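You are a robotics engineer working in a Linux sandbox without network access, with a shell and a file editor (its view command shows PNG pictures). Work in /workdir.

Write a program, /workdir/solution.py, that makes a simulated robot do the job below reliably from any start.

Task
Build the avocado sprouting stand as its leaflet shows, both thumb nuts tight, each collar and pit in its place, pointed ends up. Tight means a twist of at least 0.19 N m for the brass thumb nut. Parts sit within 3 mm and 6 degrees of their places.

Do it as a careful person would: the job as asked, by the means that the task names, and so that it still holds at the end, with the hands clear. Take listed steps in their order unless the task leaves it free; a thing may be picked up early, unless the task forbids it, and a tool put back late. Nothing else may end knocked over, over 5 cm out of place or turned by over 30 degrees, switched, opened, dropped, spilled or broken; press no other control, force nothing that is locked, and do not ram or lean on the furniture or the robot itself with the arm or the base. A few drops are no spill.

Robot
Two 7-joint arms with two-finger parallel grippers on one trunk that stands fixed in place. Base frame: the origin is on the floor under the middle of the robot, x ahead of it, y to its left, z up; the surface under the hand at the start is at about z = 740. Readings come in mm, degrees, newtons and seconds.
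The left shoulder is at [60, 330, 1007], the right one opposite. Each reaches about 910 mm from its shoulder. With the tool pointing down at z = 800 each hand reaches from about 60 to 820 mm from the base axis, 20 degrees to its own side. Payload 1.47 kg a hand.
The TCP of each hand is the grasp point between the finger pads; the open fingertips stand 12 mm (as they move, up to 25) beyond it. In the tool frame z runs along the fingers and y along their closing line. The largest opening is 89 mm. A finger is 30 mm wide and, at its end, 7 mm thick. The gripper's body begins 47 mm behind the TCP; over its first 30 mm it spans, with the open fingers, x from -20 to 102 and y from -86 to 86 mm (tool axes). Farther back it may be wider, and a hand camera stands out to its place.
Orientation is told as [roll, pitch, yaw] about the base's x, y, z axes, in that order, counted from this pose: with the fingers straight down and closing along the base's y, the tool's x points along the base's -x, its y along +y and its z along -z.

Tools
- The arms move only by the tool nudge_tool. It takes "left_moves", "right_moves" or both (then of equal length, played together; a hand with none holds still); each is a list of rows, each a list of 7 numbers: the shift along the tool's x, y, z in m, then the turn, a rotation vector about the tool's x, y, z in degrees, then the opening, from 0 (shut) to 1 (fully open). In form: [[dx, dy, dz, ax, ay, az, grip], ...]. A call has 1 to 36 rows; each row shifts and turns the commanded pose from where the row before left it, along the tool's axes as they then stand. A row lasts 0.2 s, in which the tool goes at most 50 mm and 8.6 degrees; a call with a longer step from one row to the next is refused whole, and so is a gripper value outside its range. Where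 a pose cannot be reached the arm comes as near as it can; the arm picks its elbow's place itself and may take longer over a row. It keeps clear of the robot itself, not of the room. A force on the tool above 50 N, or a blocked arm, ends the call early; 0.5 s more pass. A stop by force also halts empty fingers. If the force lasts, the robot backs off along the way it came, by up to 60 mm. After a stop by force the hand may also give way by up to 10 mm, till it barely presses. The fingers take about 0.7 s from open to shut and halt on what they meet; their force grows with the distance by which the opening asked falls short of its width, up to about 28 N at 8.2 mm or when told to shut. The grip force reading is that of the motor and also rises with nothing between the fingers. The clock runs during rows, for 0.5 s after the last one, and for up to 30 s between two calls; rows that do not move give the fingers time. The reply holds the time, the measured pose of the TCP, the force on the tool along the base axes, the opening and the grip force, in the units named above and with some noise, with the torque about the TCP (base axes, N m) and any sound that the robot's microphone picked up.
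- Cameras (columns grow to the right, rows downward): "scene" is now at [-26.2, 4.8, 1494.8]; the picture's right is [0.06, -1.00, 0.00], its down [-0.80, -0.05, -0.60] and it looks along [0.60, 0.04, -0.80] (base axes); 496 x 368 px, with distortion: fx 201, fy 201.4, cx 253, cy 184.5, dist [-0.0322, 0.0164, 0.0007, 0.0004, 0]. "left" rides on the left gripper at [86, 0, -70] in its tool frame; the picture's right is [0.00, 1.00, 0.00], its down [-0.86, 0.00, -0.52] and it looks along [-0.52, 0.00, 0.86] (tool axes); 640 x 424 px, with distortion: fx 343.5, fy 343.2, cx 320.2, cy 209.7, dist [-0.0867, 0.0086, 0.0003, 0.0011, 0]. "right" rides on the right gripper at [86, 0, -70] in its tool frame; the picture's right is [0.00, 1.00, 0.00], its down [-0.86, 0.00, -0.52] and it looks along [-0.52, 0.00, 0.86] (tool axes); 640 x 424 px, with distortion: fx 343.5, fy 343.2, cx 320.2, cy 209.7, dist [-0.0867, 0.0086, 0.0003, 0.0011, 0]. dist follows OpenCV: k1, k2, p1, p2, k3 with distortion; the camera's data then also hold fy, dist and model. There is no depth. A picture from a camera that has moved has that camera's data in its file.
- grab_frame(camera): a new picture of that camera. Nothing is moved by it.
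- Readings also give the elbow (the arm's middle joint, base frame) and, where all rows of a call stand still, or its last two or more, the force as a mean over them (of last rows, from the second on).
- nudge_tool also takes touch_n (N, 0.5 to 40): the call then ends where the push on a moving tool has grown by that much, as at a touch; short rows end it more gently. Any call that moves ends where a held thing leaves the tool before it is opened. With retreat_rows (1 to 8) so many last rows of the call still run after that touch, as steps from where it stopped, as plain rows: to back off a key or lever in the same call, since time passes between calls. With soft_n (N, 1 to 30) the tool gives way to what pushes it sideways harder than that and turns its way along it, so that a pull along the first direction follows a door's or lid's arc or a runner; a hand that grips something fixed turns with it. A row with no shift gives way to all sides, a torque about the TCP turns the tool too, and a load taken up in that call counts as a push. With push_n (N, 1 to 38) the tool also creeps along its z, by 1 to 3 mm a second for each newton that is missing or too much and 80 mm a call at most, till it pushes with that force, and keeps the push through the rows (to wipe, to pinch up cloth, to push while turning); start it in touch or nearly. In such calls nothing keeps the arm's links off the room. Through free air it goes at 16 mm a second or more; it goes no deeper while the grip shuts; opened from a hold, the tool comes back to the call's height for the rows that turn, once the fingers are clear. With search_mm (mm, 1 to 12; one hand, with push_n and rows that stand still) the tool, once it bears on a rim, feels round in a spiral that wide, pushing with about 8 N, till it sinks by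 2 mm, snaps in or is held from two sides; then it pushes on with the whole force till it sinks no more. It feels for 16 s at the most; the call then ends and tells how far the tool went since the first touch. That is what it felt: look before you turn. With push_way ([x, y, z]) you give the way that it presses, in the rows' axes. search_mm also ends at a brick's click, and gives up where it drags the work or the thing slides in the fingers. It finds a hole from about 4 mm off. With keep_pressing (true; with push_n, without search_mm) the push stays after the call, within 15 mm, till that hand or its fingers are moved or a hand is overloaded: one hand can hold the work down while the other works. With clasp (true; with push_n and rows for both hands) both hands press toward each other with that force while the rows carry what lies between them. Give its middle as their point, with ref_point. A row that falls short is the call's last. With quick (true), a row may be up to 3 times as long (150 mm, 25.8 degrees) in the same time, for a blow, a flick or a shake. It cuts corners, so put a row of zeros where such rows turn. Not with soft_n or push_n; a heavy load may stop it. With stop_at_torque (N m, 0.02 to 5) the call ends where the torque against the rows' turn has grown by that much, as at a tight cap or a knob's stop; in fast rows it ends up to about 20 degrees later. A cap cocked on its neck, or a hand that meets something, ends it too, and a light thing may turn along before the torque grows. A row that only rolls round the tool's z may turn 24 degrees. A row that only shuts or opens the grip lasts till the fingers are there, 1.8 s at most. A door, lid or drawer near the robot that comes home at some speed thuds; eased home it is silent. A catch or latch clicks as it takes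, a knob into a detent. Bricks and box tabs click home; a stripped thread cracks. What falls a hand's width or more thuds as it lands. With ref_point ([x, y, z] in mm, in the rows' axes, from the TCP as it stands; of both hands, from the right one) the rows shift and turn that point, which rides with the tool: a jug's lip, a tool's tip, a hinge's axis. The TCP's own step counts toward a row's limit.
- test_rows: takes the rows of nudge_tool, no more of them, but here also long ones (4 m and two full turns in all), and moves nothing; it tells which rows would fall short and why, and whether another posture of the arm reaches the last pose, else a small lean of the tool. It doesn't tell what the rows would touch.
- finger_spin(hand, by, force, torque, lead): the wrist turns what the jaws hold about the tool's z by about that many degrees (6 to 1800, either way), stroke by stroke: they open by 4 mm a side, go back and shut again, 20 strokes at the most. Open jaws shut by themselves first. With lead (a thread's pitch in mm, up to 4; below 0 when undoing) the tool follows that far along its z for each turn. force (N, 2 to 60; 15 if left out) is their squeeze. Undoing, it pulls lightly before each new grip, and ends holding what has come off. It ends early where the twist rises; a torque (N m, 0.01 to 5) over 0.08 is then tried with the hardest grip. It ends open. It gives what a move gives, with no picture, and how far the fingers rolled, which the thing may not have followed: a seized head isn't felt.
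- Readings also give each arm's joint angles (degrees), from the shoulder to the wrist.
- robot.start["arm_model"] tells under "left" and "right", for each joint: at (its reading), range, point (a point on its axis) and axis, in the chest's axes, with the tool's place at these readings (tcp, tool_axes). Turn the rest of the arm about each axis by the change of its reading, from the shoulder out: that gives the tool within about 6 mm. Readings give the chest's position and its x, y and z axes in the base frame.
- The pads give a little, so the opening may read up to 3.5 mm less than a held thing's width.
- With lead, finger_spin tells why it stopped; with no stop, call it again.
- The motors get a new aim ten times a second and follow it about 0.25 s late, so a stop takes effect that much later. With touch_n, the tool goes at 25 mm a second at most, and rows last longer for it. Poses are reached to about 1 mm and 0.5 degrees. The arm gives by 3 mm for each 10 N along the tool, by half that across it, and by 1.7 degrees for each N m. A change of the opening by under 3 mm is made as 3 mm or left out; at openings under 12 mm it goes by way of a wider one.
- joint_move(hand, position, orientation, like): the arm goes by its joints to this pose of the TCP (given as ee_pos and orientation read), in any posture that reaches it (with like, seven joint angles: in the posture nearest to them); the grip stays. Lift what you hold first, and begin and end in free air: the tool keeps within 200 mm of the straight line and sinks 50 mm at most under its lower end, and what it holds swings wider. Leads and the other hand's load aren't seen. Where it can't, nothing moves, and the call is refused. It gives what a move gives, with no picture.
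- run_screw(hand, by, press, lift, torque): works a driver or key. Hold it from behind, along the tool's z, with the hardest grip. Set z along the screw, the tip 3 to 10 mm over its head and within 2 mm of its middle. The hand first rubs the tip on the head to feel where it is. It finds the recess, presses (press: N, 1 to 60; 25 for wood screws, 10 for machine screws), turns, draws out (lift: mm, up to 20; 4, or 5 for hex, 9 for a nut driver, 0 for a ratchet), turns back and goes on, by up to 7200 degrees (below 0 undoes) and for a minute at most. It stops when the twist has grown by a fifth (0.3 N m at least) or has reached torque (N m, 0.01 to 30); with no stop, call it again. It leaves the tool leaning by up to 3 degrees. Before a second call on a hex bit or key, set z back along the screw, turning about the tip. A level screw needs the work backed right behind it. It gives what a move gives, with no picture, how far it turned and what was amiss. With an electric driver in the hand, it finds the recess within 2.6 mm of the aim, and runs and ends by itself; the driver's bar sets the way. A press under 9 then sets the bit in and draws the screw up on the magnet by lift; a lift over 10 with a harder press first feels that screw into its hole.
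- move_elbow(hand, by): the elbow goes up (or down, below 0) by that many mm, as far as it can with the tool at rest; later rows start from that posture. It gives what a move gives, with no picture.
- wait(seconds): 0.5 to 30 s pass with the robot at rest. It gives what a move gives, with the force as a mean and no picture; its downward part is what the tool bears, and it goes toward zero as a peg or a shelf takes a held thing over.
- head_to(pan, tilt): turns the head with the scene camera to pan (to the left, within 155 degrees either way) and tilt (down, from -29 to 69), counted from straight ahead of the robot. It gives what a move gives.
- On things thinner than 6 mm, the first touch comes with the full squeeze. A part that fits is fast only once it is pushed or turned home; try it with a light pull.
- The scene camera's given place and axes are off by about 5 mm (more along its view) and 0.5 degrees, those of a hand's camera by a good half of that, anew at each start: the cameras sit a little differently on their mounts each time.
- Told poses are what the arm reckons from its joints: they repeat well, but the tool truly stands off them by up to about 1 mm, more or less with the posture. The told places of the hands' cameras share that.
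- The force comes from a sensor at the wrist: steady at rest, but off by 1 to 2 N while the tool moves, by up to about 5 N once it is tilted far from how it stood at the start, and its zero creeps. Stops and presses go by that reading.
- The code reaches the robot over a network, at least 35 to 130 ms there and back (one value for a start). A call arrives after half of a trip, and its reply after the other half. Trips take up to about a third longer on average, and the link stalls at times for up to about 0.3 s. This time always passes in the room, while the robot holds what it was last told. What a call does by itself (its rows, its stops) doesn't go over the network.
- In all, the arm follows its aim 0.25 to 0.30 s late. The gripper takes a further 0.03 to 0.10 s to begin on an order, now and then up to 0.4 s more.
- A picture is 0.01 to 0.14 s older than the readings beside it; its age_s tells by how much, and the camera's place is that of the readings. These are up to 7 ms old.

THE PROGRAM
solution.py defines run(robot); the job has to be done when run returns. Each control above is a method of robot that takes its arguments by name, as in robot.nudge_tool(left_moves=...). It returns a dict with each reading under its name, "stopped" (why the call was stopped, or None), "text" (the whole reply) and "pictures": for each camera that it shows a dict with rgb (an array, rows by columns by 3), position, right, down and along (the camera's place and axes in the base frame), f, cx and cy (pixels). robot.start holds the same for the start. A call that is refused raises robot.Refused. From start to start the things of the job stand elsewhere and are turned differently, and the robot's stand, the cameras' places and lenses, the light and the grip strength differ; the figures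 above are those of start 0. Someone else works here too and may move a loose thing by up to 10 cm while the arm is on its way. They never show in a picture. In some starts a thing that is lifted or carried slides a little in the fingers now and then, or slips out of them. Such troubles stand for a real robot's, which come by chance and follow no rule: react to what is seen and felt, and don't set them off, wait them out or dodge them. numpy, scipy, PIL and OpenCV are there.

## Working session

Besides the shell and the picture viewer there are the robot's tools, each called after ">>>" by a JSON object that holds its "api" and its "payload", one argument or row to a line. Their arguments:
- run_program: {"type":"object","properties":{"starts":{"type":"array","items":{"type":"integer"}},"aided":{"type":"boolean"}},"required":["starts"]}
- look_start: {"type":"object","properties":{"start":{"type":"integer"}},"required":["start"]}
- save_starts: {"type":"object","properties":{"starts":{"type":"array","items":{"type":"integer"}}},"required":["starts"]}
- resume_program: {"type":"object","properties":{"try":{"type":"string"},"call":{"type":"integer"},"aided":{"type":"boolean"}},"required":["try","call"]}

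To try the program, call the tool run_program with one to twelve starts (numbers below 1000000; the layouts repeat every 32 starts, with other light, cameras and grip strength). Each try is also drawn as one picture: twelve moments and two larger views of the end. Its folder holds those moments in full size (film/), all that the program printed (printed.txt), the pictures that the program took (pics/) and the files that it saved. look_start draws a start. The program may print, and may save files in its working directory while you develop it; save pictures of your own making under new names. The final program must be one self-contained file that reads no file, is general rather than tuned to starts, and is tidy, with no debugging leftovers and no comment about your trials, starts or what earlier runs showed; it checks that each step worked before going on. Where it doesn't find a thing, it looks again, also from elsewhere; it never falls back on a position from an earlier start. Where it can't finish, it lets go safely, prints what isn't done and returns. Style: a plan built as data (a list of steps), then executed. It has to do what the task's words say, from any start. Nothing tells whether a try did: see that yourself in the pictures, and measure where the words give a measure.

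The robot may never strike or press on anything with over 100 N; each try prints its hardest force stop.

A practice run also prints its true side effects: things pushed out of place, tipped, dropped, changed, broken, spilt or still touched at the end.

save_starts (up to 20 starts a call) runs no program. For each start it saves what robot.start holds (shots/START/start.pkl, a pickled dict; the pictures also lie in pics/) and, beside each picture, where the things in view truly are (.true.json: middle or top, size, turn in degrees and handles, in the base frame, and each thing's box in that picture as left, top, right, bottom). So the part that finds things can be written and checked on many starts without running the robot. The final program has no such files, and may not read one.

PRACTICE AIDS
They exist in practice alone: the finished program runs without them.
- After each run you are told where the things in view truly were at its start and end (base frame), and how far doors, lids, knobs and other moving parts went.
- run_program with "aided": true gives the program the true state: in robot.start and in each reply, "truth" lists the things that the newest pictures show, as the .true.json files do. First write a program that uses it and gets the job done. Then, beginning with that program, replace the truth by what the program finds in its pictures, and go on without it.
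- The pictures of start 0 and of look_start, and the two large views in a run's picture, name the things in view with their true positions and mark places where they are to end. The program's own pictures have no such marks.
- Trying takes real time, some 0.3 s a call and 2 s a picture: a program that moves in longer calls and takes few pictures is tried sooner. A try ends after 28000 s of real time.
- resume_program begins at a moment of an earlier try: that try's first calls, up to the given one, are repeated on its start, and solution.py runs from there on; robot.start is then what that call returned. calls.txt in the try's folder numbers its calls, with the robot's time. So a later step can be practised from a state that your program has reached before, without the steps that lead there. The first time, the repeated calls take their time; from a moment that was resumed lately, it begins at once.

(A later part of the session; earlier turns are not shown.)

>>> {"api": "run_program", "payload": {
  "starts": [166,169,174,175,176,178,180,181]
}}

```text
start 166: the program ran to its end; ended at 1244 s after 495 calls; force stops 0; side effects: none; picture: runs/021_start166/film.png
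truly, at the start (base frame, mm): sprouting stand base middle [642.0, -5.0, 751.0], turned -91.0 degrees; stand post middle [495.0, 268.0, 791.0], turned -110.0 degrees; stand post middle [476.0, 215.0, 791.0], turned -110.0 degrees; vase rail middle [398.0, 145.0, 744.0], turned -92.0 degrees; glass vase middle [624.0, 212.0, 790.0], turned 31.0 degrees; white pit collar middle [518.0, -229.0, 749.0], turned 59.0 degrees; bare avocado pit middle [740.0, -288.0, 809.0], turned -85.0 degrees; glass vase middle [691.0, 385.0, 790.0], turned -43.0 degrees; teal pit collar middle [644.0, -243.0, 749.0], turned -33.0 degrees; sprouted avocado pit middle [744.0, -347.0, 807.0], turned -85.0 degrees; glass vase middle [735.0, 105.0, 790.0], turned 158.0 degrees; yellow pit collar middle [501.0, -363.0, 749.0], turned 158.0 degrees; leafy avocado pit middle [724.0, -91.0, 757.0], turned -165.0 degrees; bamboo stake middle [747.0, -383.0, 852.0], turned -85.0 degrees; brass thumb nut middle [781.0, 253.0, 748.0], turned 91.0 degrees; brass thumb nut middle [509.0, 395.0, 748.0], turned -96.0 degrees
truly, at the end (base frame, mm): sprouting stand base middle [641.0, -5.0, 751.0], turned -91.0 degrees; stand post middle [644.0, 126.0, 793.0], turned 176.0 degrees; stand post middle [639.0, -135.0, 793.0], turned 176.0 degrees; vase rail middle [642.0, -4.0, 824.0], turned -91.0 degrees; glass vase middle [644.0, 73.0, 806.0], turned -15.0 degrees; white pit collar middle [643.0, 74.0, 857.0], turned 65.0 degrees; bare avocado pit middle [643.0, 74.0, 874.0], turned 4.0 degrees; glass vase middle [642.0, -5.0, 806.0], turned -84.0 degrees; teal pit collar middle [641.0, -5.0, 857.0], turned -16.0 degrees; sprouted avocado pit middle [641.0, -5.0, 871.0], turned -38.0 degrees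; glass vase middle [640.0, -82.0, 806.0], turned 112.0 degrees; yellow pit collar middle [639.0, -81.0, 857.0], turned -158.0 degrees; leafy avocado pit middle [637.0, -80.0, 893.0], turned 131.0 degrees; bamboo stake middle [663.0, -43.0, 846.0], turned -25.0 degrees; brass thumb nut middle [639.0, -135.0, 837.0], turned 4.0 degrees; brass thumb nut middle [644.0, 126.0, 837.0], turned -141.0 degrees
The stand is built.

start 169: the program ran to its end; ended at 941 s after 296 calls; force stops 0; side effects: none; picture: runs/021_start169/film.png
truly, at the start (base frame, mm): sprouting stand base middle [646.0, 40.0, 751.0], turned -90.0 degrees; stand post middle [469.0, 294.0, 791.0], turned -70.0 degrees; stand post middle [488.0, 242.0, 791.0], turned -70.0 degrees; vase rail middle [424.0, -16.0, 762.0], turned 165.0 degrees; glass vase middle [378.0, 265.0, 790.0], turned 177.0 degrees; white pit collar middle [481.0, -289.0, 749.0], turned -137.0 degrees; bare avocado pit middle [747.0, -236.0, 809.0], turned -90.0 degrees; glass vase middle [672.0, 264.0, 790.0], turned 50.0 degrees; teal pit collar middle [614.0, -165.0, 749.0], turned 2.0 degrees; sprouted avocado pit middle [747.0, -296.0, 807.0], turned -90.0 degrees; glass vase middle [739.0, 33.0, 790.0], turned 140.0 degrees; yellow pit collar middle [380.0, 45.0, 749.0], turned 118.0 degrees; leafy avocado pit middle [686.0, -237.0, 758.0], turned -161.0 degrees; bamboo stake middle [747.0, -332.0, 852.0], turned -90.0 degrees; brass thumb nut middle [562.0, 271.0, 748.0], turned -29.0 degrees; brass thumb nut middle [720.0, 354.0, 748.0], turned -77.0 degrees
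truly, at the end (base frame, mm): sprouting stand base middle [646.0, 40.0, 751.0], turned -90.0 degrees; stand post middle [646.0, -90.0, 793.0], turned -92.0 degrees; stand post middle [646.0, 170.0, 793.0], turned -2.0 degrees; vase rail middle [645.0, 41.0, 824.0], turned -90.0 degrees; glass vase middle [646.0, 118.0, 806.0], turned 132.0 degrees; white pit collar middle [481.0, -289.0, 749.0], turned -137.0 degrees; bare avocado pit middle [747.0, -236.0, 809.0], turned -90.0 degrees; glass vase middle [721.0, 202.0, 763.0], turned 37.0 degrees; teal pit collar middle [614.0, -165.0, 749.0], turned 2.0 degrees; sprouted avocado pit middle [747.0, -296.0, 807.0], turned -90.0 degrees; glass vase middle [646.0, 40.0, 806.0], turned 125.0 degrees; yellow pit collar middle [380.0, 45.0, 749.0], turned 118.0 degrees; leafy avocado pit middle [354.0, -175.0, 758.0], turned 177.0 degrees; bamboo stake middle [747.0, -332.0, 852.0], turned -90.0 degrees; brass thumb nut middle [646.0, 170.0, 837.0], turned -91.0 degrees; brass thumb nut middle [646.0, -90.0, 837.0], turned -154.0 degrees
Stopped because no hand can get at the part. Not done: the vase at IN LEAF, the white collar, the teal collar, the yellow collar, the bare pit, the sprouted pit, the leafy pit, the stake, the last check.

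start 174: the program ran to its end; ended at 1226 s after 468 calls; force stops 0; side effects: none; picture: runs/021_start174/film.png
truly, at the start (base frame, mm): sprouting stand base middle [634.0, -69.0, 751.0], turned -86.0 degrees; stand post middle [534.0, 189.0, 791.0], turned -77.0 degrees; stand post middle [547.0, 135.0, 791.0], turned -77.0 degrees; vase rail middle [440.0, -116.0, 755.0], turned -87.0 degrees; glass vase middle [733.0, -185.0, 790.0], turned 174.0 degrees; white pit collar middle [661.0, -420.0, 749.0], turned -103.0 degrees; bare avocado pit middle [745.0, -338.0, 809.0], turned -86.0 degrees; glass vase middle [375.0, 147.0, 790.0], turned -105.0 degrees; teal pit collar middle [424.0, -361.0, 749.0], turned 156.0 degrees; sprouted avocado pit middle [749.0, -398.0, 807.0], turned -86.0 degrees; glass vase middle [657.0, 328.0, 790.0], turned 60.0 degrees; yellow pit collar middle [569.0, -349.0, 749.0], turned 105.0 degrees; leafy avocado pit middle [696.0, -290.0, 757.0], turned -7.0 degrees; bamboo stake middle [751.0, -433.0, 852.0], turned -86.0 degrees; brass thumb nut middle [764.0, -89.0, 748.0], turned 52.0 degrees; brass thumb nut middle [687.0, 128.0, 748.0], turned -7.0 degrees
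truly, at the end (base frame, mm): sprouting stand base middle [634.0, -70.0, 751.0], turned -87.0 degrees; stand post middle [641.0, -200.0, 793.0], turned -89.0 degrees; stand post middle [626.0, 60.0, 793.0], turned 1.0 degrees; vase rail middle [634.0, -69.0, 824.0], turned -86.0 degrees; glass vase middle [635.0, -70.0, 806.0], turned -166.0 degrees; white pit collar middle [629.0, 8.0, 857.0], turned -99.0 degrees; bare avocado pit middle [629.0, 8.0, 874.0], turned -97.0 degrees; glass vase middle [629.0, 8.0, 806.0], turned -132.0 degrees; teal pit collar middle [635.0, -69.0, 857.0], turned -155.0 degrees; sprouted avocado pit middle [635.0, -69.0, 871.0], turned 54.0 degrees; glass vase middle [639.0, -148.0, 806.0], turned 2.0 degrees; yellow pit collar middle [639.0, -147.0, 857.0], turned 153.0 degrees; leafy avocado pit middle [637.0, -145.0, 893.0], turned 104.0 degrees; bamboo stake middle [658.0, -107.0, 846.0], turned -143.0 degrees; brass thumb nut middle [641.0, -200.0, 837.0], turned 52.0 degrees; brass thumb nut middle [626.0, 60.0, 837.0], turned -46.0 degrees
The stand is built.

start 175: the program ran to its end; ended at 1278 s after 481 calls; force stops 0; side effects: none; picture: runs/021_start175/film.png
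truly, at the start (base frame, mm): sprouting stand base middle [672.0, -27.0, 751.0], turned -96.0 degrees; stand post middle [577.0, 284.0, 791.0], turned -94.0 degrees; stand post middle [573.0, 228.0, 791.0], turned -94.0 degrees; vase rail middle [473.0, -25.0, 754.0], turned 68.0 degrees; glass vase middle [760.0, 299.0, 790.0], turned -161.0 degrees; white pit collar middle [631.0, -355.0, 749.0], turned 129.0 degrees; bare avocado pit middle [741.0, -285.0, 809.0], turned -90.0 degrees; glass vase middle [449.0, 222.0, 790.0], turned -104.0 degrees; teal pit collar middle [644.0, -258.0, 749.0], turned -84.0 degrees; sprouted avocado pit middle [741.0, -345.0, 807.0], turned -90.0 degrees; glass vase middle [692.0, 218.0, 790.0], turned -46.0 degrees; yellow pit collar middle [547.0, -236.0, 749.0], turned -81.0 degrees; leafy avocado pit middle [796.0, -282.0, 758.0], turned 175.0 degrees; bamboo stake middle [741.0, -380.0, 852.0], turned -90.0 degrees; brass thumb nut middle [497.0, 308.0, 748.0], turned -31.0 degrees; brass thumb nut middle [616.0, 342.0, 748.0], turned 100.0 degrees
truly, at the end (base frame, mm): sprouting stand base middle [672.0, -27.0, 751.0], turned -96.0 degrees; stand post middle [657.0, -157.0, 793.0], turned -99.0 degrees; stand post middle [686.0, 102.0, 793.0], turned -9.0 degrees; vase rail middle [672.0, -27.0, 824.0], turned -96.0 degrees; glass vase middle [664.0, -105.0, 806.0], turned 148.0 degrees; white pit collar middle [681.0, 52.0, 857.0], turned 137.0 degrees; bare avocado pit middle [681.0, 52.0, 874.0], turned -81.0 degrees; glass vase middle [681.0, 51.0, 806.0], turned -155.0 degrees; teal pit collar middle [672.0, -28.0, 857.0], turned -45.0 degrees; sprouted avocado pit middle [672.0, -28.0, 871.0], turned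 -39.0 degrees; glass vase middle [673.0, -27.0, 806.0], turned -83.0 degrees; yellow pit collar middle [664.0, -105.0, 857.0], turned -57.0 degrees; leafy avocado pit middle [664.0, -102.0, 893.0], turned 77.0 degrees; bamboo stake middle [688.0, -68.0, 846.0], turned -127.0 degrees; brass thumb nut middle [686.0, 102.0, 837.0], turned -71.0 degrees; brass thumb nut middle [657.0, -157.0, 837.0], turned -16.0 degrees
The stand is built.

start 176: the program ran to its end; ended at 1346 s after 589 calls; force stops 0; side effects: none; picture: runs/021_start176/film.png
truly, at the start (base frame, mm): sprouting stand base middle [646.0, -110.0, 751.0], turned -90.0 degrees; stand post middle [412.0, 40.0, 791.0], turned -77.0 degrees; stand post middle [425.0, -15.0, 791.0], turned -77.0 degrees; vase rail middle [558.0, -135.0, 759.0], turned 89.0 degrees; glass vase middle [737.0, -26.0, 790.0], turned 47.0 degrees; white pit collar middle [522.0, -411.0, 749.0], turned 15.0 degrees; bare avocado pit middle [717.0, -385.0, 809.0], turned -86.0 degrees; glass vase middle [625.0, 86.0, 790.0], turned 86.0 degrees; teal pit collar middle [615.0, -367.0, 749.0], turned 16.0 degrees; sprouted avocado pit middle [721.0, -445.0, 807.0], turned -86.0 degrees; glass vase middle [706.0, 110.0, 790.0], turned -169.0 degrees; yellow pit collar middle [345.0, -210.0, 749.0], turned -169.0 degrees; leafy avocado pit middle [817.0, -417.0, 755.0], turned -154.0 degrees; bamboo stake middle [723.0, -481.0, 852.0], turned -86.0 degrees; brass thumb nut middle [338.0, 173.0, 748.0], turned 102.0 degrees; brass thumb nut middle [638.0, 175.0, 748.0], turned -150.0 degrees
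truly, at the end (base frame, mm): sprouting stand base middle [662.0, -110.0, 751.0], turned -91.0 degrees; stand post middle [659.0, -240.0, 793.0], turned -94.0 degrees; stand post middle [665.0, 19.0, 793.0], turned -93.0 degrees; vase rail middle [662.0, -110.0, 824.0], turned -91.0 degrees; glass vase middle [661.0, -111.0, 806.0], turned 63.0 degrees; white pit collar middle [664.0, -32.0, 857.0], turned 75.0 degrees; bare avocado pit middle [663.0, -32.0, 874.0], turned 49.0 degrees; glass vase middle [663.0, -32.0, 806.0], turned 89.0 degrees; teal pit collar middle [662.0, -111.0, 857.0], turned 45.0 degrees; sprouted avocado pit middle [662.0, -110.0, 871.0], turned -56.0 degrees; glass vase middle [661.0, -189.0, 806.0], turned -140.0 degrees; yellow pit collar middle [660.0, -188.0, 857.0], turned -155.0 degrees; leafy avocado pit middle [658.0, -187.0, 893.0], turned 139.0 degrees; bamboo stake middle [682.0, -149.0, 846.0], turned -15.0 degrees; brass thumb nut middle [665.0, 19.0, 837.0], turned 89.0 degrees; brass thumb nut middle [659.0, -240.0, 837.0], turned 73.0 degrees
The stand is built.

start 178: the program ran to its end; ended at 1267 s after 449 calls; force stops 0; side effects: none; picture: runs/021_start178/film.png
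truly, at the start (base frame, mm): sprouting stand base middle [653.0, -33.0, 751.0], turned 86.0 degrees; stand post middle [574.0, 257.0, 791.0], turned -86.0 degrees; stand post middle [578.0, 202.0, 791.0], turned -86.0 degrees; vase rail middle [513.0, -292.0, 762.0], turned 97.0 degrees; glass vase middle [679.0, 214.0, 790.0], turned -45.0 degrees; white pit collar middle [527.0, -387.0, 749.0], turned 175.0 degrees; bare avocado pit middle [728.0, -337.0, 809.0], turned -88.0 degrees; glass vase middle [751.0, -26.0, 790.0], turned 111.0 degrees; teal pit collar middle [496.0, -293.0, 749.0], turned 127.0 degrees; sprouted avocado pit middle [731.0, -397.0, 807.0], turned -88.0 degrees; glass vase middle [384.0, 48.0, 790.0], turned -72.0 degrees; yellow pit collar middle [814.0, -396.0, 749.0], turned 39.0 degrees; leafy avocado pit middle [640.0, -326.0, 755.0], turned -174.0 degrees; bamboo stake middle [732.0, -432.0, 852.0], turned -88.0 degrees; brass thumb nut middle [451.0, 100.0, 748.0], turned -31.0 degrees; brass thumb nut middle [453.0, -18.0, 748.0], turned 119.0 degrees
truly, at the end (base frame, mm): sprouting stand base middle [652.0, -32.0, 751.0], turned 86.0 degrees; stand post middle [661.0, 97.0, 793.0], turned -97.0 degrees; stand post middle [643.0, -162.0, 793.0], turned 173.0 degrees; vase rail middle [652.0, -33.0, 825.0], turned 86.0 degrees; glass vase middle [651.0, -32.0, 806.0], turned -79.0 degrees; white pit collar middle [527.0, -387.0, 749.0], turned 175.0 degrees; bare avocado pit middle [728.0, -337.0, 809.0], turned -88.0 degrees; glass vase middle [723.0, 55.0, 763.0], turned -4.0 degrees; teal pit collar middle [496.0, -293.0, 749.0], turned 127.0 degrees; sprouted avocado pit middle [731.0, -397.0, 807.0], turned -88.0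 degrees; glass vase middle [646.0, -110.0, 806.0], turned -61.0 degrees; yellow pit collar middle [814.0, -396.0, 749.0], turned 39.0 degrees; leafy avocado pit middle [640.0, -326.0, 755.0], turned -174.0 degrees; bamboo stake middle [732.0, -432.0, 852.0], turned -88.0 degrees; brass thumb nut middle [643.0, -162.0, 837.0], turned -80.0 degrees; brass thumb nut middle [661.0, 97.0, 837.0], turned 118.0 degrees
Stopped because no hand can get at the part. Not done: the vase at IN LEAF, the white collar, the teal collar, the yellow collar, the bare pit, the sprouted pit, the leafy pit, the stake, the last check.

start 180: the program ran to its end; ended at 1124 s after 428 calls; force stops 0; side effects: none; picture: runs/021_start180/film.png
truly, at the start (base frame, mm): sprouting stand base middle [643.0, -39.0, 751.0], turned -85.0 degrees; stand post middle [544.0, 199.0, 791.0], turned -85.0 degrees; stand post middle [548.0, 143.0, 791.0], turned -85.0 degrees; vase rail middle [457.0, -244.0, 758.0], turned -80.0 degrees; glass vase middle [618.0, 211.0, 790.0], turned -89.0 degrees; white pit collar middle [569.0, -373.0, 749.0], turned -64.0 degrees; bare avocado pit middle [708.0, -334.0, 809.0], turned -66.0 degrees; glass vase middle [526.0, 281.0, 790.0], turned 20.0 degrees; teal pit collar middle [445.0, -324.0, 749.0], turned 99.0 degrees; sprouted avocado pit middle [733.0, -389.0, 807.0], turned -66.0 degrees; glass vase middle [746.0, -97.0, 790.0], turned -77.0 degrees; yellow pit collar middle [598.0, -260.0, 749.0], turned 90.0 degrees; leafy avocado pit middle [666.0, -426.0, 753.0], turned -2.0 degrees; bamboo stake middle [747.0, -421.0, 852.0], turned -66.0 degrees; brass thumb nut middle [414.0, 153.0, 748.0], turned 14.0 degrees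; brass thumb nut middle [733.0, -24.0, 748.0], turned -55.0 degrees
truly, at the end (base frame, mm): sprouting stand base middle [643.0, -39.0, 751.0], turned -85.0 degrees; stand post middle [654.0, -169.0, 793.0], turned -88.0 degrees; stand post middle [633.0, 90.0, 793.0], turned 2.0 degrees; vase rail middle [643.0, -39.0, 824.0], turned -85.0 degrees; glass vase middle [644.0, -39.0, 806.0], turned -115.0 degrees; white pit collar middle [638.0, 39.0, 857.0], turned -14.0 degrees; bare avocado pit middle [638.0, 39.0, 874.0], turned 14.0 degrees; glass vase middle [637.0, 38.0, 806.0], turned -36.0 degrees; teal pit collar middle [644.0, -38.0, 857.0], turned 149.0 degrees; sprouted avocado pit middle [644.0, -39.0, 871.0], turned -1.0 degrees; glass vase middle [650.0, -117.0, 806.0], turned -27.0 degrees; yellow pit collar middle [650.0, -117.0, 857.0], turned 140.0 degrees; leafy avocado pit middle [649.0, -115.0, 893.0], turned 99.0 degrees; bamboo stake middle [667.0, -76.0, 846.0], turned -105.0 degrees; brass thumb nut middle [633.0, 90.0, 837.0], turned 4.0 degrees; brass thumb nut middle [654.0, -169.0, 837.0], turned -21.0 degrees
The stand is built.

start 181: the program ran to its end; ended at 1282 s after 422 calls; force stops 0; side effects: none; picture: runs/021_start181/film.png
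truly, at the start (base frame, mm): sprouting stand base middle [634.0, 31.0, 751.0], turned -90.0 degrees; stand post middle [535.0, 291.0, 791.0], turned -90.0 degrees; stand post middle [534.0, 235.0, 791.0], turned -90.0 degrees; vase rail middle [461.0, -235.0, 754.0], turned 77.0 degrees; glass vase middle [684.0, 233.0, 790.0], turned 176.0 degrees; white pit collar middle [635.0, -383.0, 749.0], turned 76.0 degrees; bare avocado pit middle [725.0, -283.0, 809.0], turned -90.0 degrees; glass vase middle [421.0, 245.0, 790.0], turned -145.0 degrees; teal pit collar middle [615.0, -196.0, 749.0], turned -108.0 degrees; sprouted avocado pit middle [725.0, -343.0, 807.0], turned -90.0 degrees; glass vase middle [730.0, -1.0, 790.0], turned 26.0 degrees; yellow pit collar middle [732.0, -132.0, 749.0], turned -149.0 degrees; leafy avocado pit middle [665.0, -311.0, 758.0], turned -18.0 degrees; bamboo stake middle [725.0, -378.0, 852.0], turned -90.0 degrees; brass thumb nut middle [719.0, 311.0, 748.0], turned -107.0 degrees; brass thumb nut middle [664.0, 310.0, 748.0], turned 20.0 degrees
truly, at the end (base frame, mm): sprouting stand base middle [633.0, 31.0, 751.0], turned -89.0 degrees; stand post middle [635.0, -99.0, 793.0], turned -92.0 degrees; stand post middle [632.0, 161.0, 793.0], turned -2.0 degrees; vase rail middle [633.0, 32.0, 824.0], turned -89.0 degrees; glass vase middle [724.0, 163.0, 763.0], turned -151.0 degrees; white pit collar middle [635.0, -383.0, 749.0], turned 76.0 degrees; bare avocado pit middle [725.0, -283.0, 809.0], turned -90.0 degrees; glass vase middle [634.0, 109.0, 806.0], turned 170.0 degrees; teal pit collar middle [615.0, -196.0, 749.0], turned -108.0 degrees; sprouted avocado pit middle [725.0, -343.0, 807.0], turned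 -90.0 degrees; glass vase middle [747.0, -76.0, 763.0], turned 39.0 degrees; yellow pit collar middle [729.0, -134.0, 749.0], turned -150.0 degrees; leafy avocado pit middle [665.0, -311.0, 758.0], turned -18.0 degrees; bamboo stake middle [725.0, -378.0, 852.0], turned -90.0 degrees; brass thumb nut middle [632.0, 161.0, 837.0], turned -166.0 degrees; brass thumb nut middle [635.0, -99.0, 837.0], turned -38.0 degrees
Stopped because no hand can get at the part. Not done: the vase at SPROUTED, the vase at IN LEAF, the white collar, the teal collar, the yellow collar, the bare pit, the sprouted pit, the leafy pit, the stake, the last check.
```

```bash
cd /workdir && for s in 169 178 181; do echo == $s; python dev/sum.py 021_start$s | cut -c1-220 | tail -n 28; done
```

```text
== 169
== 021_start169 L9 step7 END t941 cpu 177 pics 100 Stopped because no hand can get at the part. Not done: the v 
   pecks POST1 POST3 VASE1 
    0:relay leafy; 3:sits1; 4:relay NUT; 6:part slipped out of fingers; 6:sits1; 7:no hand can get at part; 7:no hand can get at part; 7:no hand can get at part; 7:no hand can get at part; 7:no hand can get at part; 7:no
== 178
== 021_start178 L18 step7 END t1267 cpu 109 pics 158 Stopped because no hand can get at the part. Not done: the v 
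   pecks POST2 VASE1 
    0:relay white; 0:hand met something on way down; 3:fingers did not close on part; 3:sits1; 4:sits1; 7:part slipped out of fingers; 7:no hand can get at part; 7:no hand can get at part; 7:no hand can get at part; 7:no
== 181
== 021_start181 L21 step6 END t1281 cpu 190 pics 150 Stopped because no hand can get at the part. Not done: the v 
   pecks  
    2:part slipped out of fingers; 4:relay NUT; 6:part slipped out of fingers; 6:part slipped out of fingers; 6:part slipped out of fingers; 6:no hand can get at part; 6:no hand can get at part; 6:no hand can get at part
```

```bash
cd /workdir && for s in 169 178; do echo == $s; grep -n -B14 -A3 "slipped out" runs/021_start$s/log.txt | cut -c1-230; done
```

```text
== 169
277-SITS VASE True 1 [0.7 0.3 0. ] tilt 0.0 [ 0. -0.] 
278-STEP 6 the vase at SPROUTED t688.1 cpu 85
279-  MOVE VASE [672.2 264.3 740.5] left final=True to [645.6  40.4 756. ] cost 2 [180.  -0.  -0.] c1 [135.   0.   0.] c2
280-  #199 t691 l nudge_ n9  p[671.4 264.3 897. ] a[-179.8    0.1   -0. ] F[0.3 0.2 0. ] w67.5  q[ 9 32 -4 85  2 63  5]
281-    study VASE p[61] ag1.88 at[672.3 264.2 740.5] d[ 0.2 -0.1  0. ] r[-0. -0. -0.]
282-  #201 t692 l nudge_ n1  p[672.2 264.2 882. ] a[-179.8    0.1   -0. ] F[ 0.  -0.4  0. ] w67.5  
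283-  #202 t694 l nudge_ n1 {'touch_n': 6} p[671.6 264.4 840.9] a[-179.8    0.     0. ] F[ 0.1  0.1 -0.5] w67.5  
284-    study VASE p[62] ag1.72 at[672.5 264.3 740.5] d[ 0.1  0.2 -0. ] r[ 0. -0.  0.]
285-  #204 t696 l nudge_ n2  p[671.6 264.4 841.1] a[-179.8    0.     0. ] F[ 0.   0.3 -0.1] w45.6  
286-    hold p63 (1.5, 0.05, 0.05) ag0.80 [-0.2  0.   0.  -0.   0.  -0. ]
287-    hold p63 (4, 5, 6) ag0.79 [-0.1  0.  -0.   0.   0.2 -0. ]
288-    hold p63 (0.05, 5, 3) ag0.80 [ 0.   0.   0.   0.   0.2 -0. ]
289-  #206 t697 l nudge_ n1  p[671.6 264.2 850.9] a[-179.8   -0.1   -0.1] F[ 0.   0.1 -1.3] w45.6  
290-  #207 t698 l nudge_ n12  p[672.  264.7 979.7] a[-179.8   -0.1   -0.1] F[-0.5  0.  -1. ] w35.5 STOP row 4: the held thing left the tool q[ 9 29 -4 75  2 76  5]
291:TROUBLE the part slipped out of the fingers
292-  #208 t700 l nudge_ n3  p[ 671.9  264.5 1034.9] a[-179.8    0.     0. ] F[-0.1  0.1 -0.1] w35.5  
293-  #209 t702 l nudge_ n11  p[ 321.7  290.  1045.4] a[-180.    31.3    0. ] F[-0.8  0.4 -0.3] w88.3  q[ 11 -74   2 164  -5  60  13]
294-  #211 t706 l nudge_ n9  p[ 612.   289.7 1046.2] a[-179.9   31.1    0. ] F[-0.5  0.1 -0.1] w88.3  q[  8  -6  -3 123  -5  32   8]
== 178
451-STEP 7 the vase at IN LEAF t1052.3 cpu 68
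452-  MOVE VASE [751.1 -25.8 740.1] right final=True to [657.3  44.6 756.1] cost 8 [-150.   20.   -0.] c4 [-139.   20.   -0.] c4
453-  #364 t1057 l nudge_ n18  p[ 338.8  469.1 1070.3] a[-160.    14.8   -0. ] F[ 0.3 -1.2  0.4] w68.0  q[-32 -46   3 142   5  70 -11]
454-  #365 t1062 r nudge_ n19  p[747.  -27.  900.5] a[-150.    20.1   -0.2] F[ 0.2 -0.3  0.4] w68.3  q[ -4  57  49  63 -46  56  13]
455-    study VASE p[127] ag1.69 at[750.6 -26.2 740.1] d[-0.5 -0.4 -0. ] r[0. 0. 0.]
456-  #367 t1063 r nudge_ n1  p[745.9 -28.7 883.8] a[-149.9   20.     0. ] F[ 0.  -0.3 -0.6] w68.0  
457-  #368 t1065 r nudge_ n1 {'touch_n': 6} p[746.7 -27.7 844.9] a[-149.9   20.     0. ] F[ 0.1 -0.3 -0.3] w68.3  
458-    study VASE p[128] ag1.69 at[750.6 -26.3 740.1] d[ 0.  -0.2  0. ] r[0. 0. 0.]
459-  #370 t1067 r nudge_ n2  p[746.9 -27.9 845.3] a[-149.9   20.     0. ] F[ 0.2 -0.1 -0.1] w45.2  
460-    hold p129 (1.5, 0.05, 0.05) ag0.85 [ 0.1 -0.  -0.  -0.  -0.  -0. ]
461-    hold p129 (4, 5, 6) ag0.85 [ 0.3 -0.  -0.3 -0.  -0.2 -0. ]
462-    hold p129 (0.05, 5, 3) ag0.85 [ 0.  -0.  -0.  -0.  -0.1  0. ]
463-  #372 t1068 r nudge_ n1  p[746.4 -28.8 854.2] a[-149.9   20.     0. ] F[ 0.2 -0.1 -1.6] w45.2  
464-  #373 t1070 r nudge_ n8  p[732.7 -17.5 968.6] a[-148.3   19.8    0.1] F[-0.1  0.2  0. ] w36.4 STOP row 4: the held thing left the tool q[ -2  53  52  60 -42  63  10]
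465:TROUBLE the part slipped out of the fingers
466-  #374 t1071 r nudge_ n3  p[ 732.8  -17.4 1023.2] a[-148.5   19.8    0.1] F[ 0.1  0.2 -0.3] w36.4  
467-  #375 t1075 r nudge_ n16  p[ 340.3 -470.9 1070. ] a[160.   15.   -0.2] F[ 0.2  0.  -0.1] w36.4  q[-54 -48  17 141  19  72 -25]
468-  #376 t1077 l nudge_ n5  p[ 432.8  439.5 1046. ] a[-180.   31.    0.] F[ 0.4 -1.2  0.8] w88.7  
```

```bash
cd /workdir && grep -n -B9 -A2 "slipped out" runs/021_start181/log.txt | cut -c1-250; grep -n "EXAMINED\|STOCK\|NO MOVE" runs/021_start{169,178,181}/log.txt | cut -c1-160 | grep -v STOCK | head -40
```

```text
120-  #106 t227 r nudge_ n1 {'touch_n': 6} p[ 461.6 -236.6  772.5] a[77.2 -4.   0.5] F[ 0.  -0.1  0.2] w82.1  
121-    study RAIL p[39] ag1.83 at[ 461.5 -235.   750.2] d[ 0.   0.3 -0.1] r[-0.   0.2  0. ]
122-  #108 t228 r nudge_ n2  p[ 461.5 -236.7  772.7] a[77.2 -3.5  0.5] F[-0.5 -0.3  1.5] w59.9  
123-    hold p40 (1.5, 0.05, 0.05) ag0.90 [ 0.1 -0.  -0.  -0.  -0.   0. ]
124-    hold p40 (4, 5, 6) ag0.90 [ 0.1 -0.  -0.   0.  -0.1 -0. ]
125-    hold p40 (0.05, 5, 3) ag0.90 [ 0. -0.  0.  0. -0.  0.]
126-  #110 t230 r nudge_ n1  p[ 461.3 -236.7  782.8] a[77.2 -3.5  0.4] F[ 0.1  0.  -0.3] w59.9  
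127-  #111 t233 r nudge_ n29  p[ 404.1 -128.3  872.8] a[155.   -2.2   0.4] F[-0.1 -0.2  0.3] w49.6 STOP row 14: the held thing left the tool q[ 21  -5   9 138   3  48  52]
128-       right joints allow a turn about the tool's z of: [120.0, -230.0] | heard: thud | stopped in row 14 (right hand): the held thing left the tool; the commanded pose is now the measured one M [0.04, -0.02, 0.0]
129:TROUBLE the part slipped out of the fingers
130-  #112 t235 r nudge_ n3  p[ 404.5 -128.1  927. ] a[154.9  -2.3   0.4] F[ 0.2 -0.4 -0.1] w49.6  
131-  #113 t240 r nudge_ n14  p[ 340.5 -469.7 1070. ] a[160.1  15.1  -0.1] F[0.  0.  0.5] w49.6  q[  6 -50 -22 141 -20  73  13]
--
300-  #227 t733 l nudge_ n1  p[685.1 233.4 882. ] a[164.9   0.2  -0.2] F[ 0.3  0.4 -0.1] w68.5  
301-  #228 t735 l nudge_ n1 {'touch_n': 6} p[684.4 232.7 840.6] a[164.9   0.1   0.3] F[ 0.3  0.2 -0.6] w68.1  
302-    study VASE p[77] ag1.66 at[684.2 233.3 740.1] d[-0.6 -0.1  0. ] r[ 0. -0.  0.]
303-  #230 t737 l nudge_ n2  p[684.3 232.8 840.6] a[164.9   0.1   0.4] F[ 0.7  0.4 -0.4] w45.1  
304-    hold p78 (1.5, 0.05, 0.05) ag0.77 [ 0.4  0.  -0.   0.  -0.   0. ]
305-    hold p78 (4, 5, 6) ag0.78 [ 0.4  0.  -0.   0.  -0.1 -0. ]
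306-    hold p78 (0.05, 5, 3) ag0.77 [ 0.   0.  -0.   0.  -0.1 -0. ]
307-  #232 t738 l nudge_ n1  p[684.5 232.7 850.2] a[164.9   0.1   0.3] F[ 0.5  0.5 -1.5] w45.1  
308-  #233 t740 l nudge_ n12  p[684.1 233.4 965.7] a[164.9   0.1   0.3] F[ 0.6  0.5 -0.6] w35.9 STOP row 4: the held thing left the tool q[10 33 -1 71  1 76 -7]
309:TROUBLE the part slipped out of the fingers
310-  #234 t741 l nudge_ n3  p[ 684.1  233.6 1020.4] a[164.9   0.1   0.3] F[ 0.6  0.6 -0.4] w35.9  
311-  #235 t744 l nudge_ n11  p[ 371.   389.7 1045.2] a[-179.7   31.2    0.3] F[ 0.4  0.1 -0.1] w88.8  q[ -3 -60 -10 159  -4  50  -9]
--
337-  #263 t798 l nudge_ n1  p[682.4 230.8 881.8] a[164.9  -0.4  -0.1] F[ 0.4  0.3 -0.1] w67.7  
338-  #264 t800 l nudge_ n1 {'touch_n': 6} p[682.8 231.1 841.2] a[164.9  -0.4  -0.1] F[ 0.3  0.3 -0.6] w67.7  
339-    study VASE p[91] ag1.69 at[682.4 231.6 740.2] d[-0.2 -0.2  0. ] r[ 0. -0. -0.]
340-  #266 t802 l nudge_ n2  p[682.8 231.1 841.5] a[164.9  -0.4  -0.1] F[ 0.4  0.6 -0.3] w45.1  
341-    hold p92 (1.5, 0.05, 0.05) ag0.78 [ 0.3  0.   0.  -0.   0.   0. ]
342-    hold p92 (4, 5, 6) ag0.77 [ 0.2  0.   0.2 -0.   0.1  0. ]
343-    hold p92 (0.05, 5, 3) ag0.78 [-0.   0.   0.   0.   0.1 -0. ]
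344-  #268 t803 l nudge_ n1  p[682.4 231.2 850.4] a[164.9  -0.5  -0.1] F[ 0.4  0.2 -1.8] w45.1  
345-  #269 t804 l nudge_ n12  p[682.1 231.9 975.3] a[164.8  -0.4  -0.1] F[ 0.4  0.4 -0.7] w35.5 STOP row 4: the held thing left the tool q[ 5 33  6 70 -3 78 -4]
346:TROUBLE the part slipped out of the fingers
347-  #270 t805 l nudge_ n3  p[ 682.2  231.6 1029.1] a[164.9  -0.5  -0.1] F[ 0.5  0.7 -0.8] w35.5  
348-  #271 t808 l nudge_ n7  p[ 451.5  280.5 1045.2] a[179.9  31.2   0.2] F[ 0.5  0.3 -0.9] w88.8  
--
386-  #308 t896 r nudge_ n1  p[727.1  -1.6 883.1] a[-150.     9.9    0.1] F[0.5 0.4 0.8] w68.1  
387-  #309 t898 r nudge_ n1 {'touch_n': 6} p[727.9  -2.5 843.4] a[-150.1    9.9    0.1] F[ 0.1 -0.2  0.8] w68.1  
388-    study VASE p[108] ag1.69 at[730.2  -1.3 740.2] d[-0.2 -0.2  0. ] r[-0.  0.  0.]
389-  #311 t899 r nudge_ n2  p[727.8  -2.3 843.7] a[-150.1    9.9    0.1] F[ 0.2 -0.1  0.9] w45.9  
390-    hold p109 (1.5, 0.05, 0.05) ag0.87 [-0.4 -0.  -0.  -0.  -0.  -0. ]
391-    hold p109 (4, 5, 6) ag0.88 [ 0.1 -0.  -0.5 -0.  -0.3  0. ]
392-    hold p109 (0.05, 5, 3) ag0.87 [ 0.  -0.  -0.  -0.  -0.1 -0. ]
393-  #313 t901 r nudge_ n1  p[727.5  -2.4 852.6] a[-150.     9.9    0.1] F[ 0.1  0.  -0.5] w45.9  
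394-  #314 t902 r nudge_ n8  p[702.7  -8.5 967.8] a[-150.1   10.     0.1] F[0.  0.  0.9] w35.9 STOP row 4: the held thing left the tool q[21 48 12 50 -9 73  0]
395:TROUBLE the part slipped out of the fingers
396-  #315 t904 r nudge_ n3  p[ 700.1  -10.4 1023.5] a[-150.    10.     0.1] F[ 0.2 -0.1  1. ] w35.9  
397-  #316 t908 r nudge_ n16  p[ 339.  -470.3 1069. ] a[160.2  15.   -0.2] F[ 0.4 -0.4  1.3] w35.9  q[-11 -47 -12 142  -9  70   2]
runs/021_start169/log.txt:60:EXAMINED leafy True [ 355.8 -214.9  758.4] [-0.  1. -0.] 
runs/021_start169/log.txt:61:  NO MOVE
runs/021_start169/log.txt:334:EXAMINED VASE True [690.5 241.2 761.1] [ 0.6 -0.8  0. ] 
runs/021_start169/log.txt:371:  NO MOVE
runs/021_start169/log.txt:380:EXAMINED VASE True [690.  241.3 761.2] [ 0.6 -0.8  0. ] 
runs/021_start169/log.txt:381:  NO MOVE
runs/021_start169/log.txt:394:EXAMINED VASE True [690.  241.2 761.4] [ 0.6 -0.8  0. ] 
runs/021_start169/log.txt:395:  NO MOVE
runs/021_start169/log.txt:408:EXAMINED VASE True [690.5 241.5 762.1] [ 0.6 -0.8  0. ] 
runs/021_start169/log.txt:409:  NO MOVE
runs/021_start169/log.txt:422:EXAMINED VASE True [690.  241.3 761.3] [ 0.6 -0.8  0. ] 
runs/021_start169/log.txt:423:  NO MOVE
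runs/021_start169/log.txt:436:EXAMINED VASE True [690.1 241.4 761.1] [ 0.6 -0.8  0. ] 
runs/021_start169/log.txt:437:  NO MOVE
runs/021_start178/log.txt:63:EXAMINED white False [713.8 580.1 772.8] [ 0.2 -1.  -0.2] 
runs/021_start178/log.txt:64:  NO MOVE
runs/021_start178/log.txt:92:EXAMINED white False [706.  571.9 790.4] [ 0.1 -1.   0. ] 
runs/021_start178/log.txt:159:EXAMINED white False [661.  607.2 773. ] [-1.  -0.2 -0.2] 
runs/021_start178/log.txt:214:EXAMINED white False [700.8 571.5 781.1] [-0.  -0.9 -0.4] 
runs/021_start178/log.txt:266:EXAMINED white True [ 527.7 -387.6  740.7] [-0. -0.  1.] 
runs/021_start178/log.txt:306:EXAMINED NUT True [445.5  37.4 740.2] [ 0. -0.  1.] 
runs/021_start178/log.txt:510:EXAMINED VASE True [725.9 104.9 761.1] [-0.1 -1.  -0. ] 
runs/021_start178/log.txt:511:  NO MOVE
runs/021_start178/log.txt:527:EXAMINED VASE True [726.6 104.9 761.7] [-0.1 -1.  -0. ] 
runs/021_start178/log.txt:528:  NO MOVE
runs/021_start178/log.txt:548:EXAMINED VASE True [725.8 105.  760.8] [-0.1 -1.  -0. ] 
runs/021_start178/log.txt:549:  NO MOVE
runs/021_start178/log.txt:565:EXAMINED VASE True [726.6 104.9 762.6] [-0.1 -1.  -0. ] 
runs/021_start178/log.txt:566:  NO MOVE
runs/021_start178/log.txt:586:EXAMINED VASE True [726.7 104.6 762.7] [-0.1 -1.  -0. ] 
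runs/021_start178/log.txt:587:  NO MOVE
runs/021_start178/log.txt:603:EXAMINED VASE True [726.7 104.8 762.8] [-0.1 -1.  -0. ] 
runs/021_start178/log.txt:604:  NO MOVE
runs/021_start181/log.txt:58:EXAMINED NUT True [719.7 310.5 740.2] [-0. -0.  1.] 
runs/021_start181/log.txt:59:  NO MOVE
runs/021_start181/log.txt:153:EXAMINED RAIL True [ 400.6 -152.6  740.3] [-0.  0.  1.] 
runs/021_start181/log.txt:333:EXAMINED VASE True [682.6 231.6 740.2] [ 0. -0.  1.] 
runs/021_start181/log.txt:379:EXAMINED VASE True [699.4 206.1 761.4] [ 0.5 -0.9  0. ] 
runs/021_start181/log.txt:425:EXAMINED VASE True [715.4 -37.2 761.2] [ 0.6 -0.8  0. ] 
runs/021_start181/log.txt:426:  NO MOVE
```

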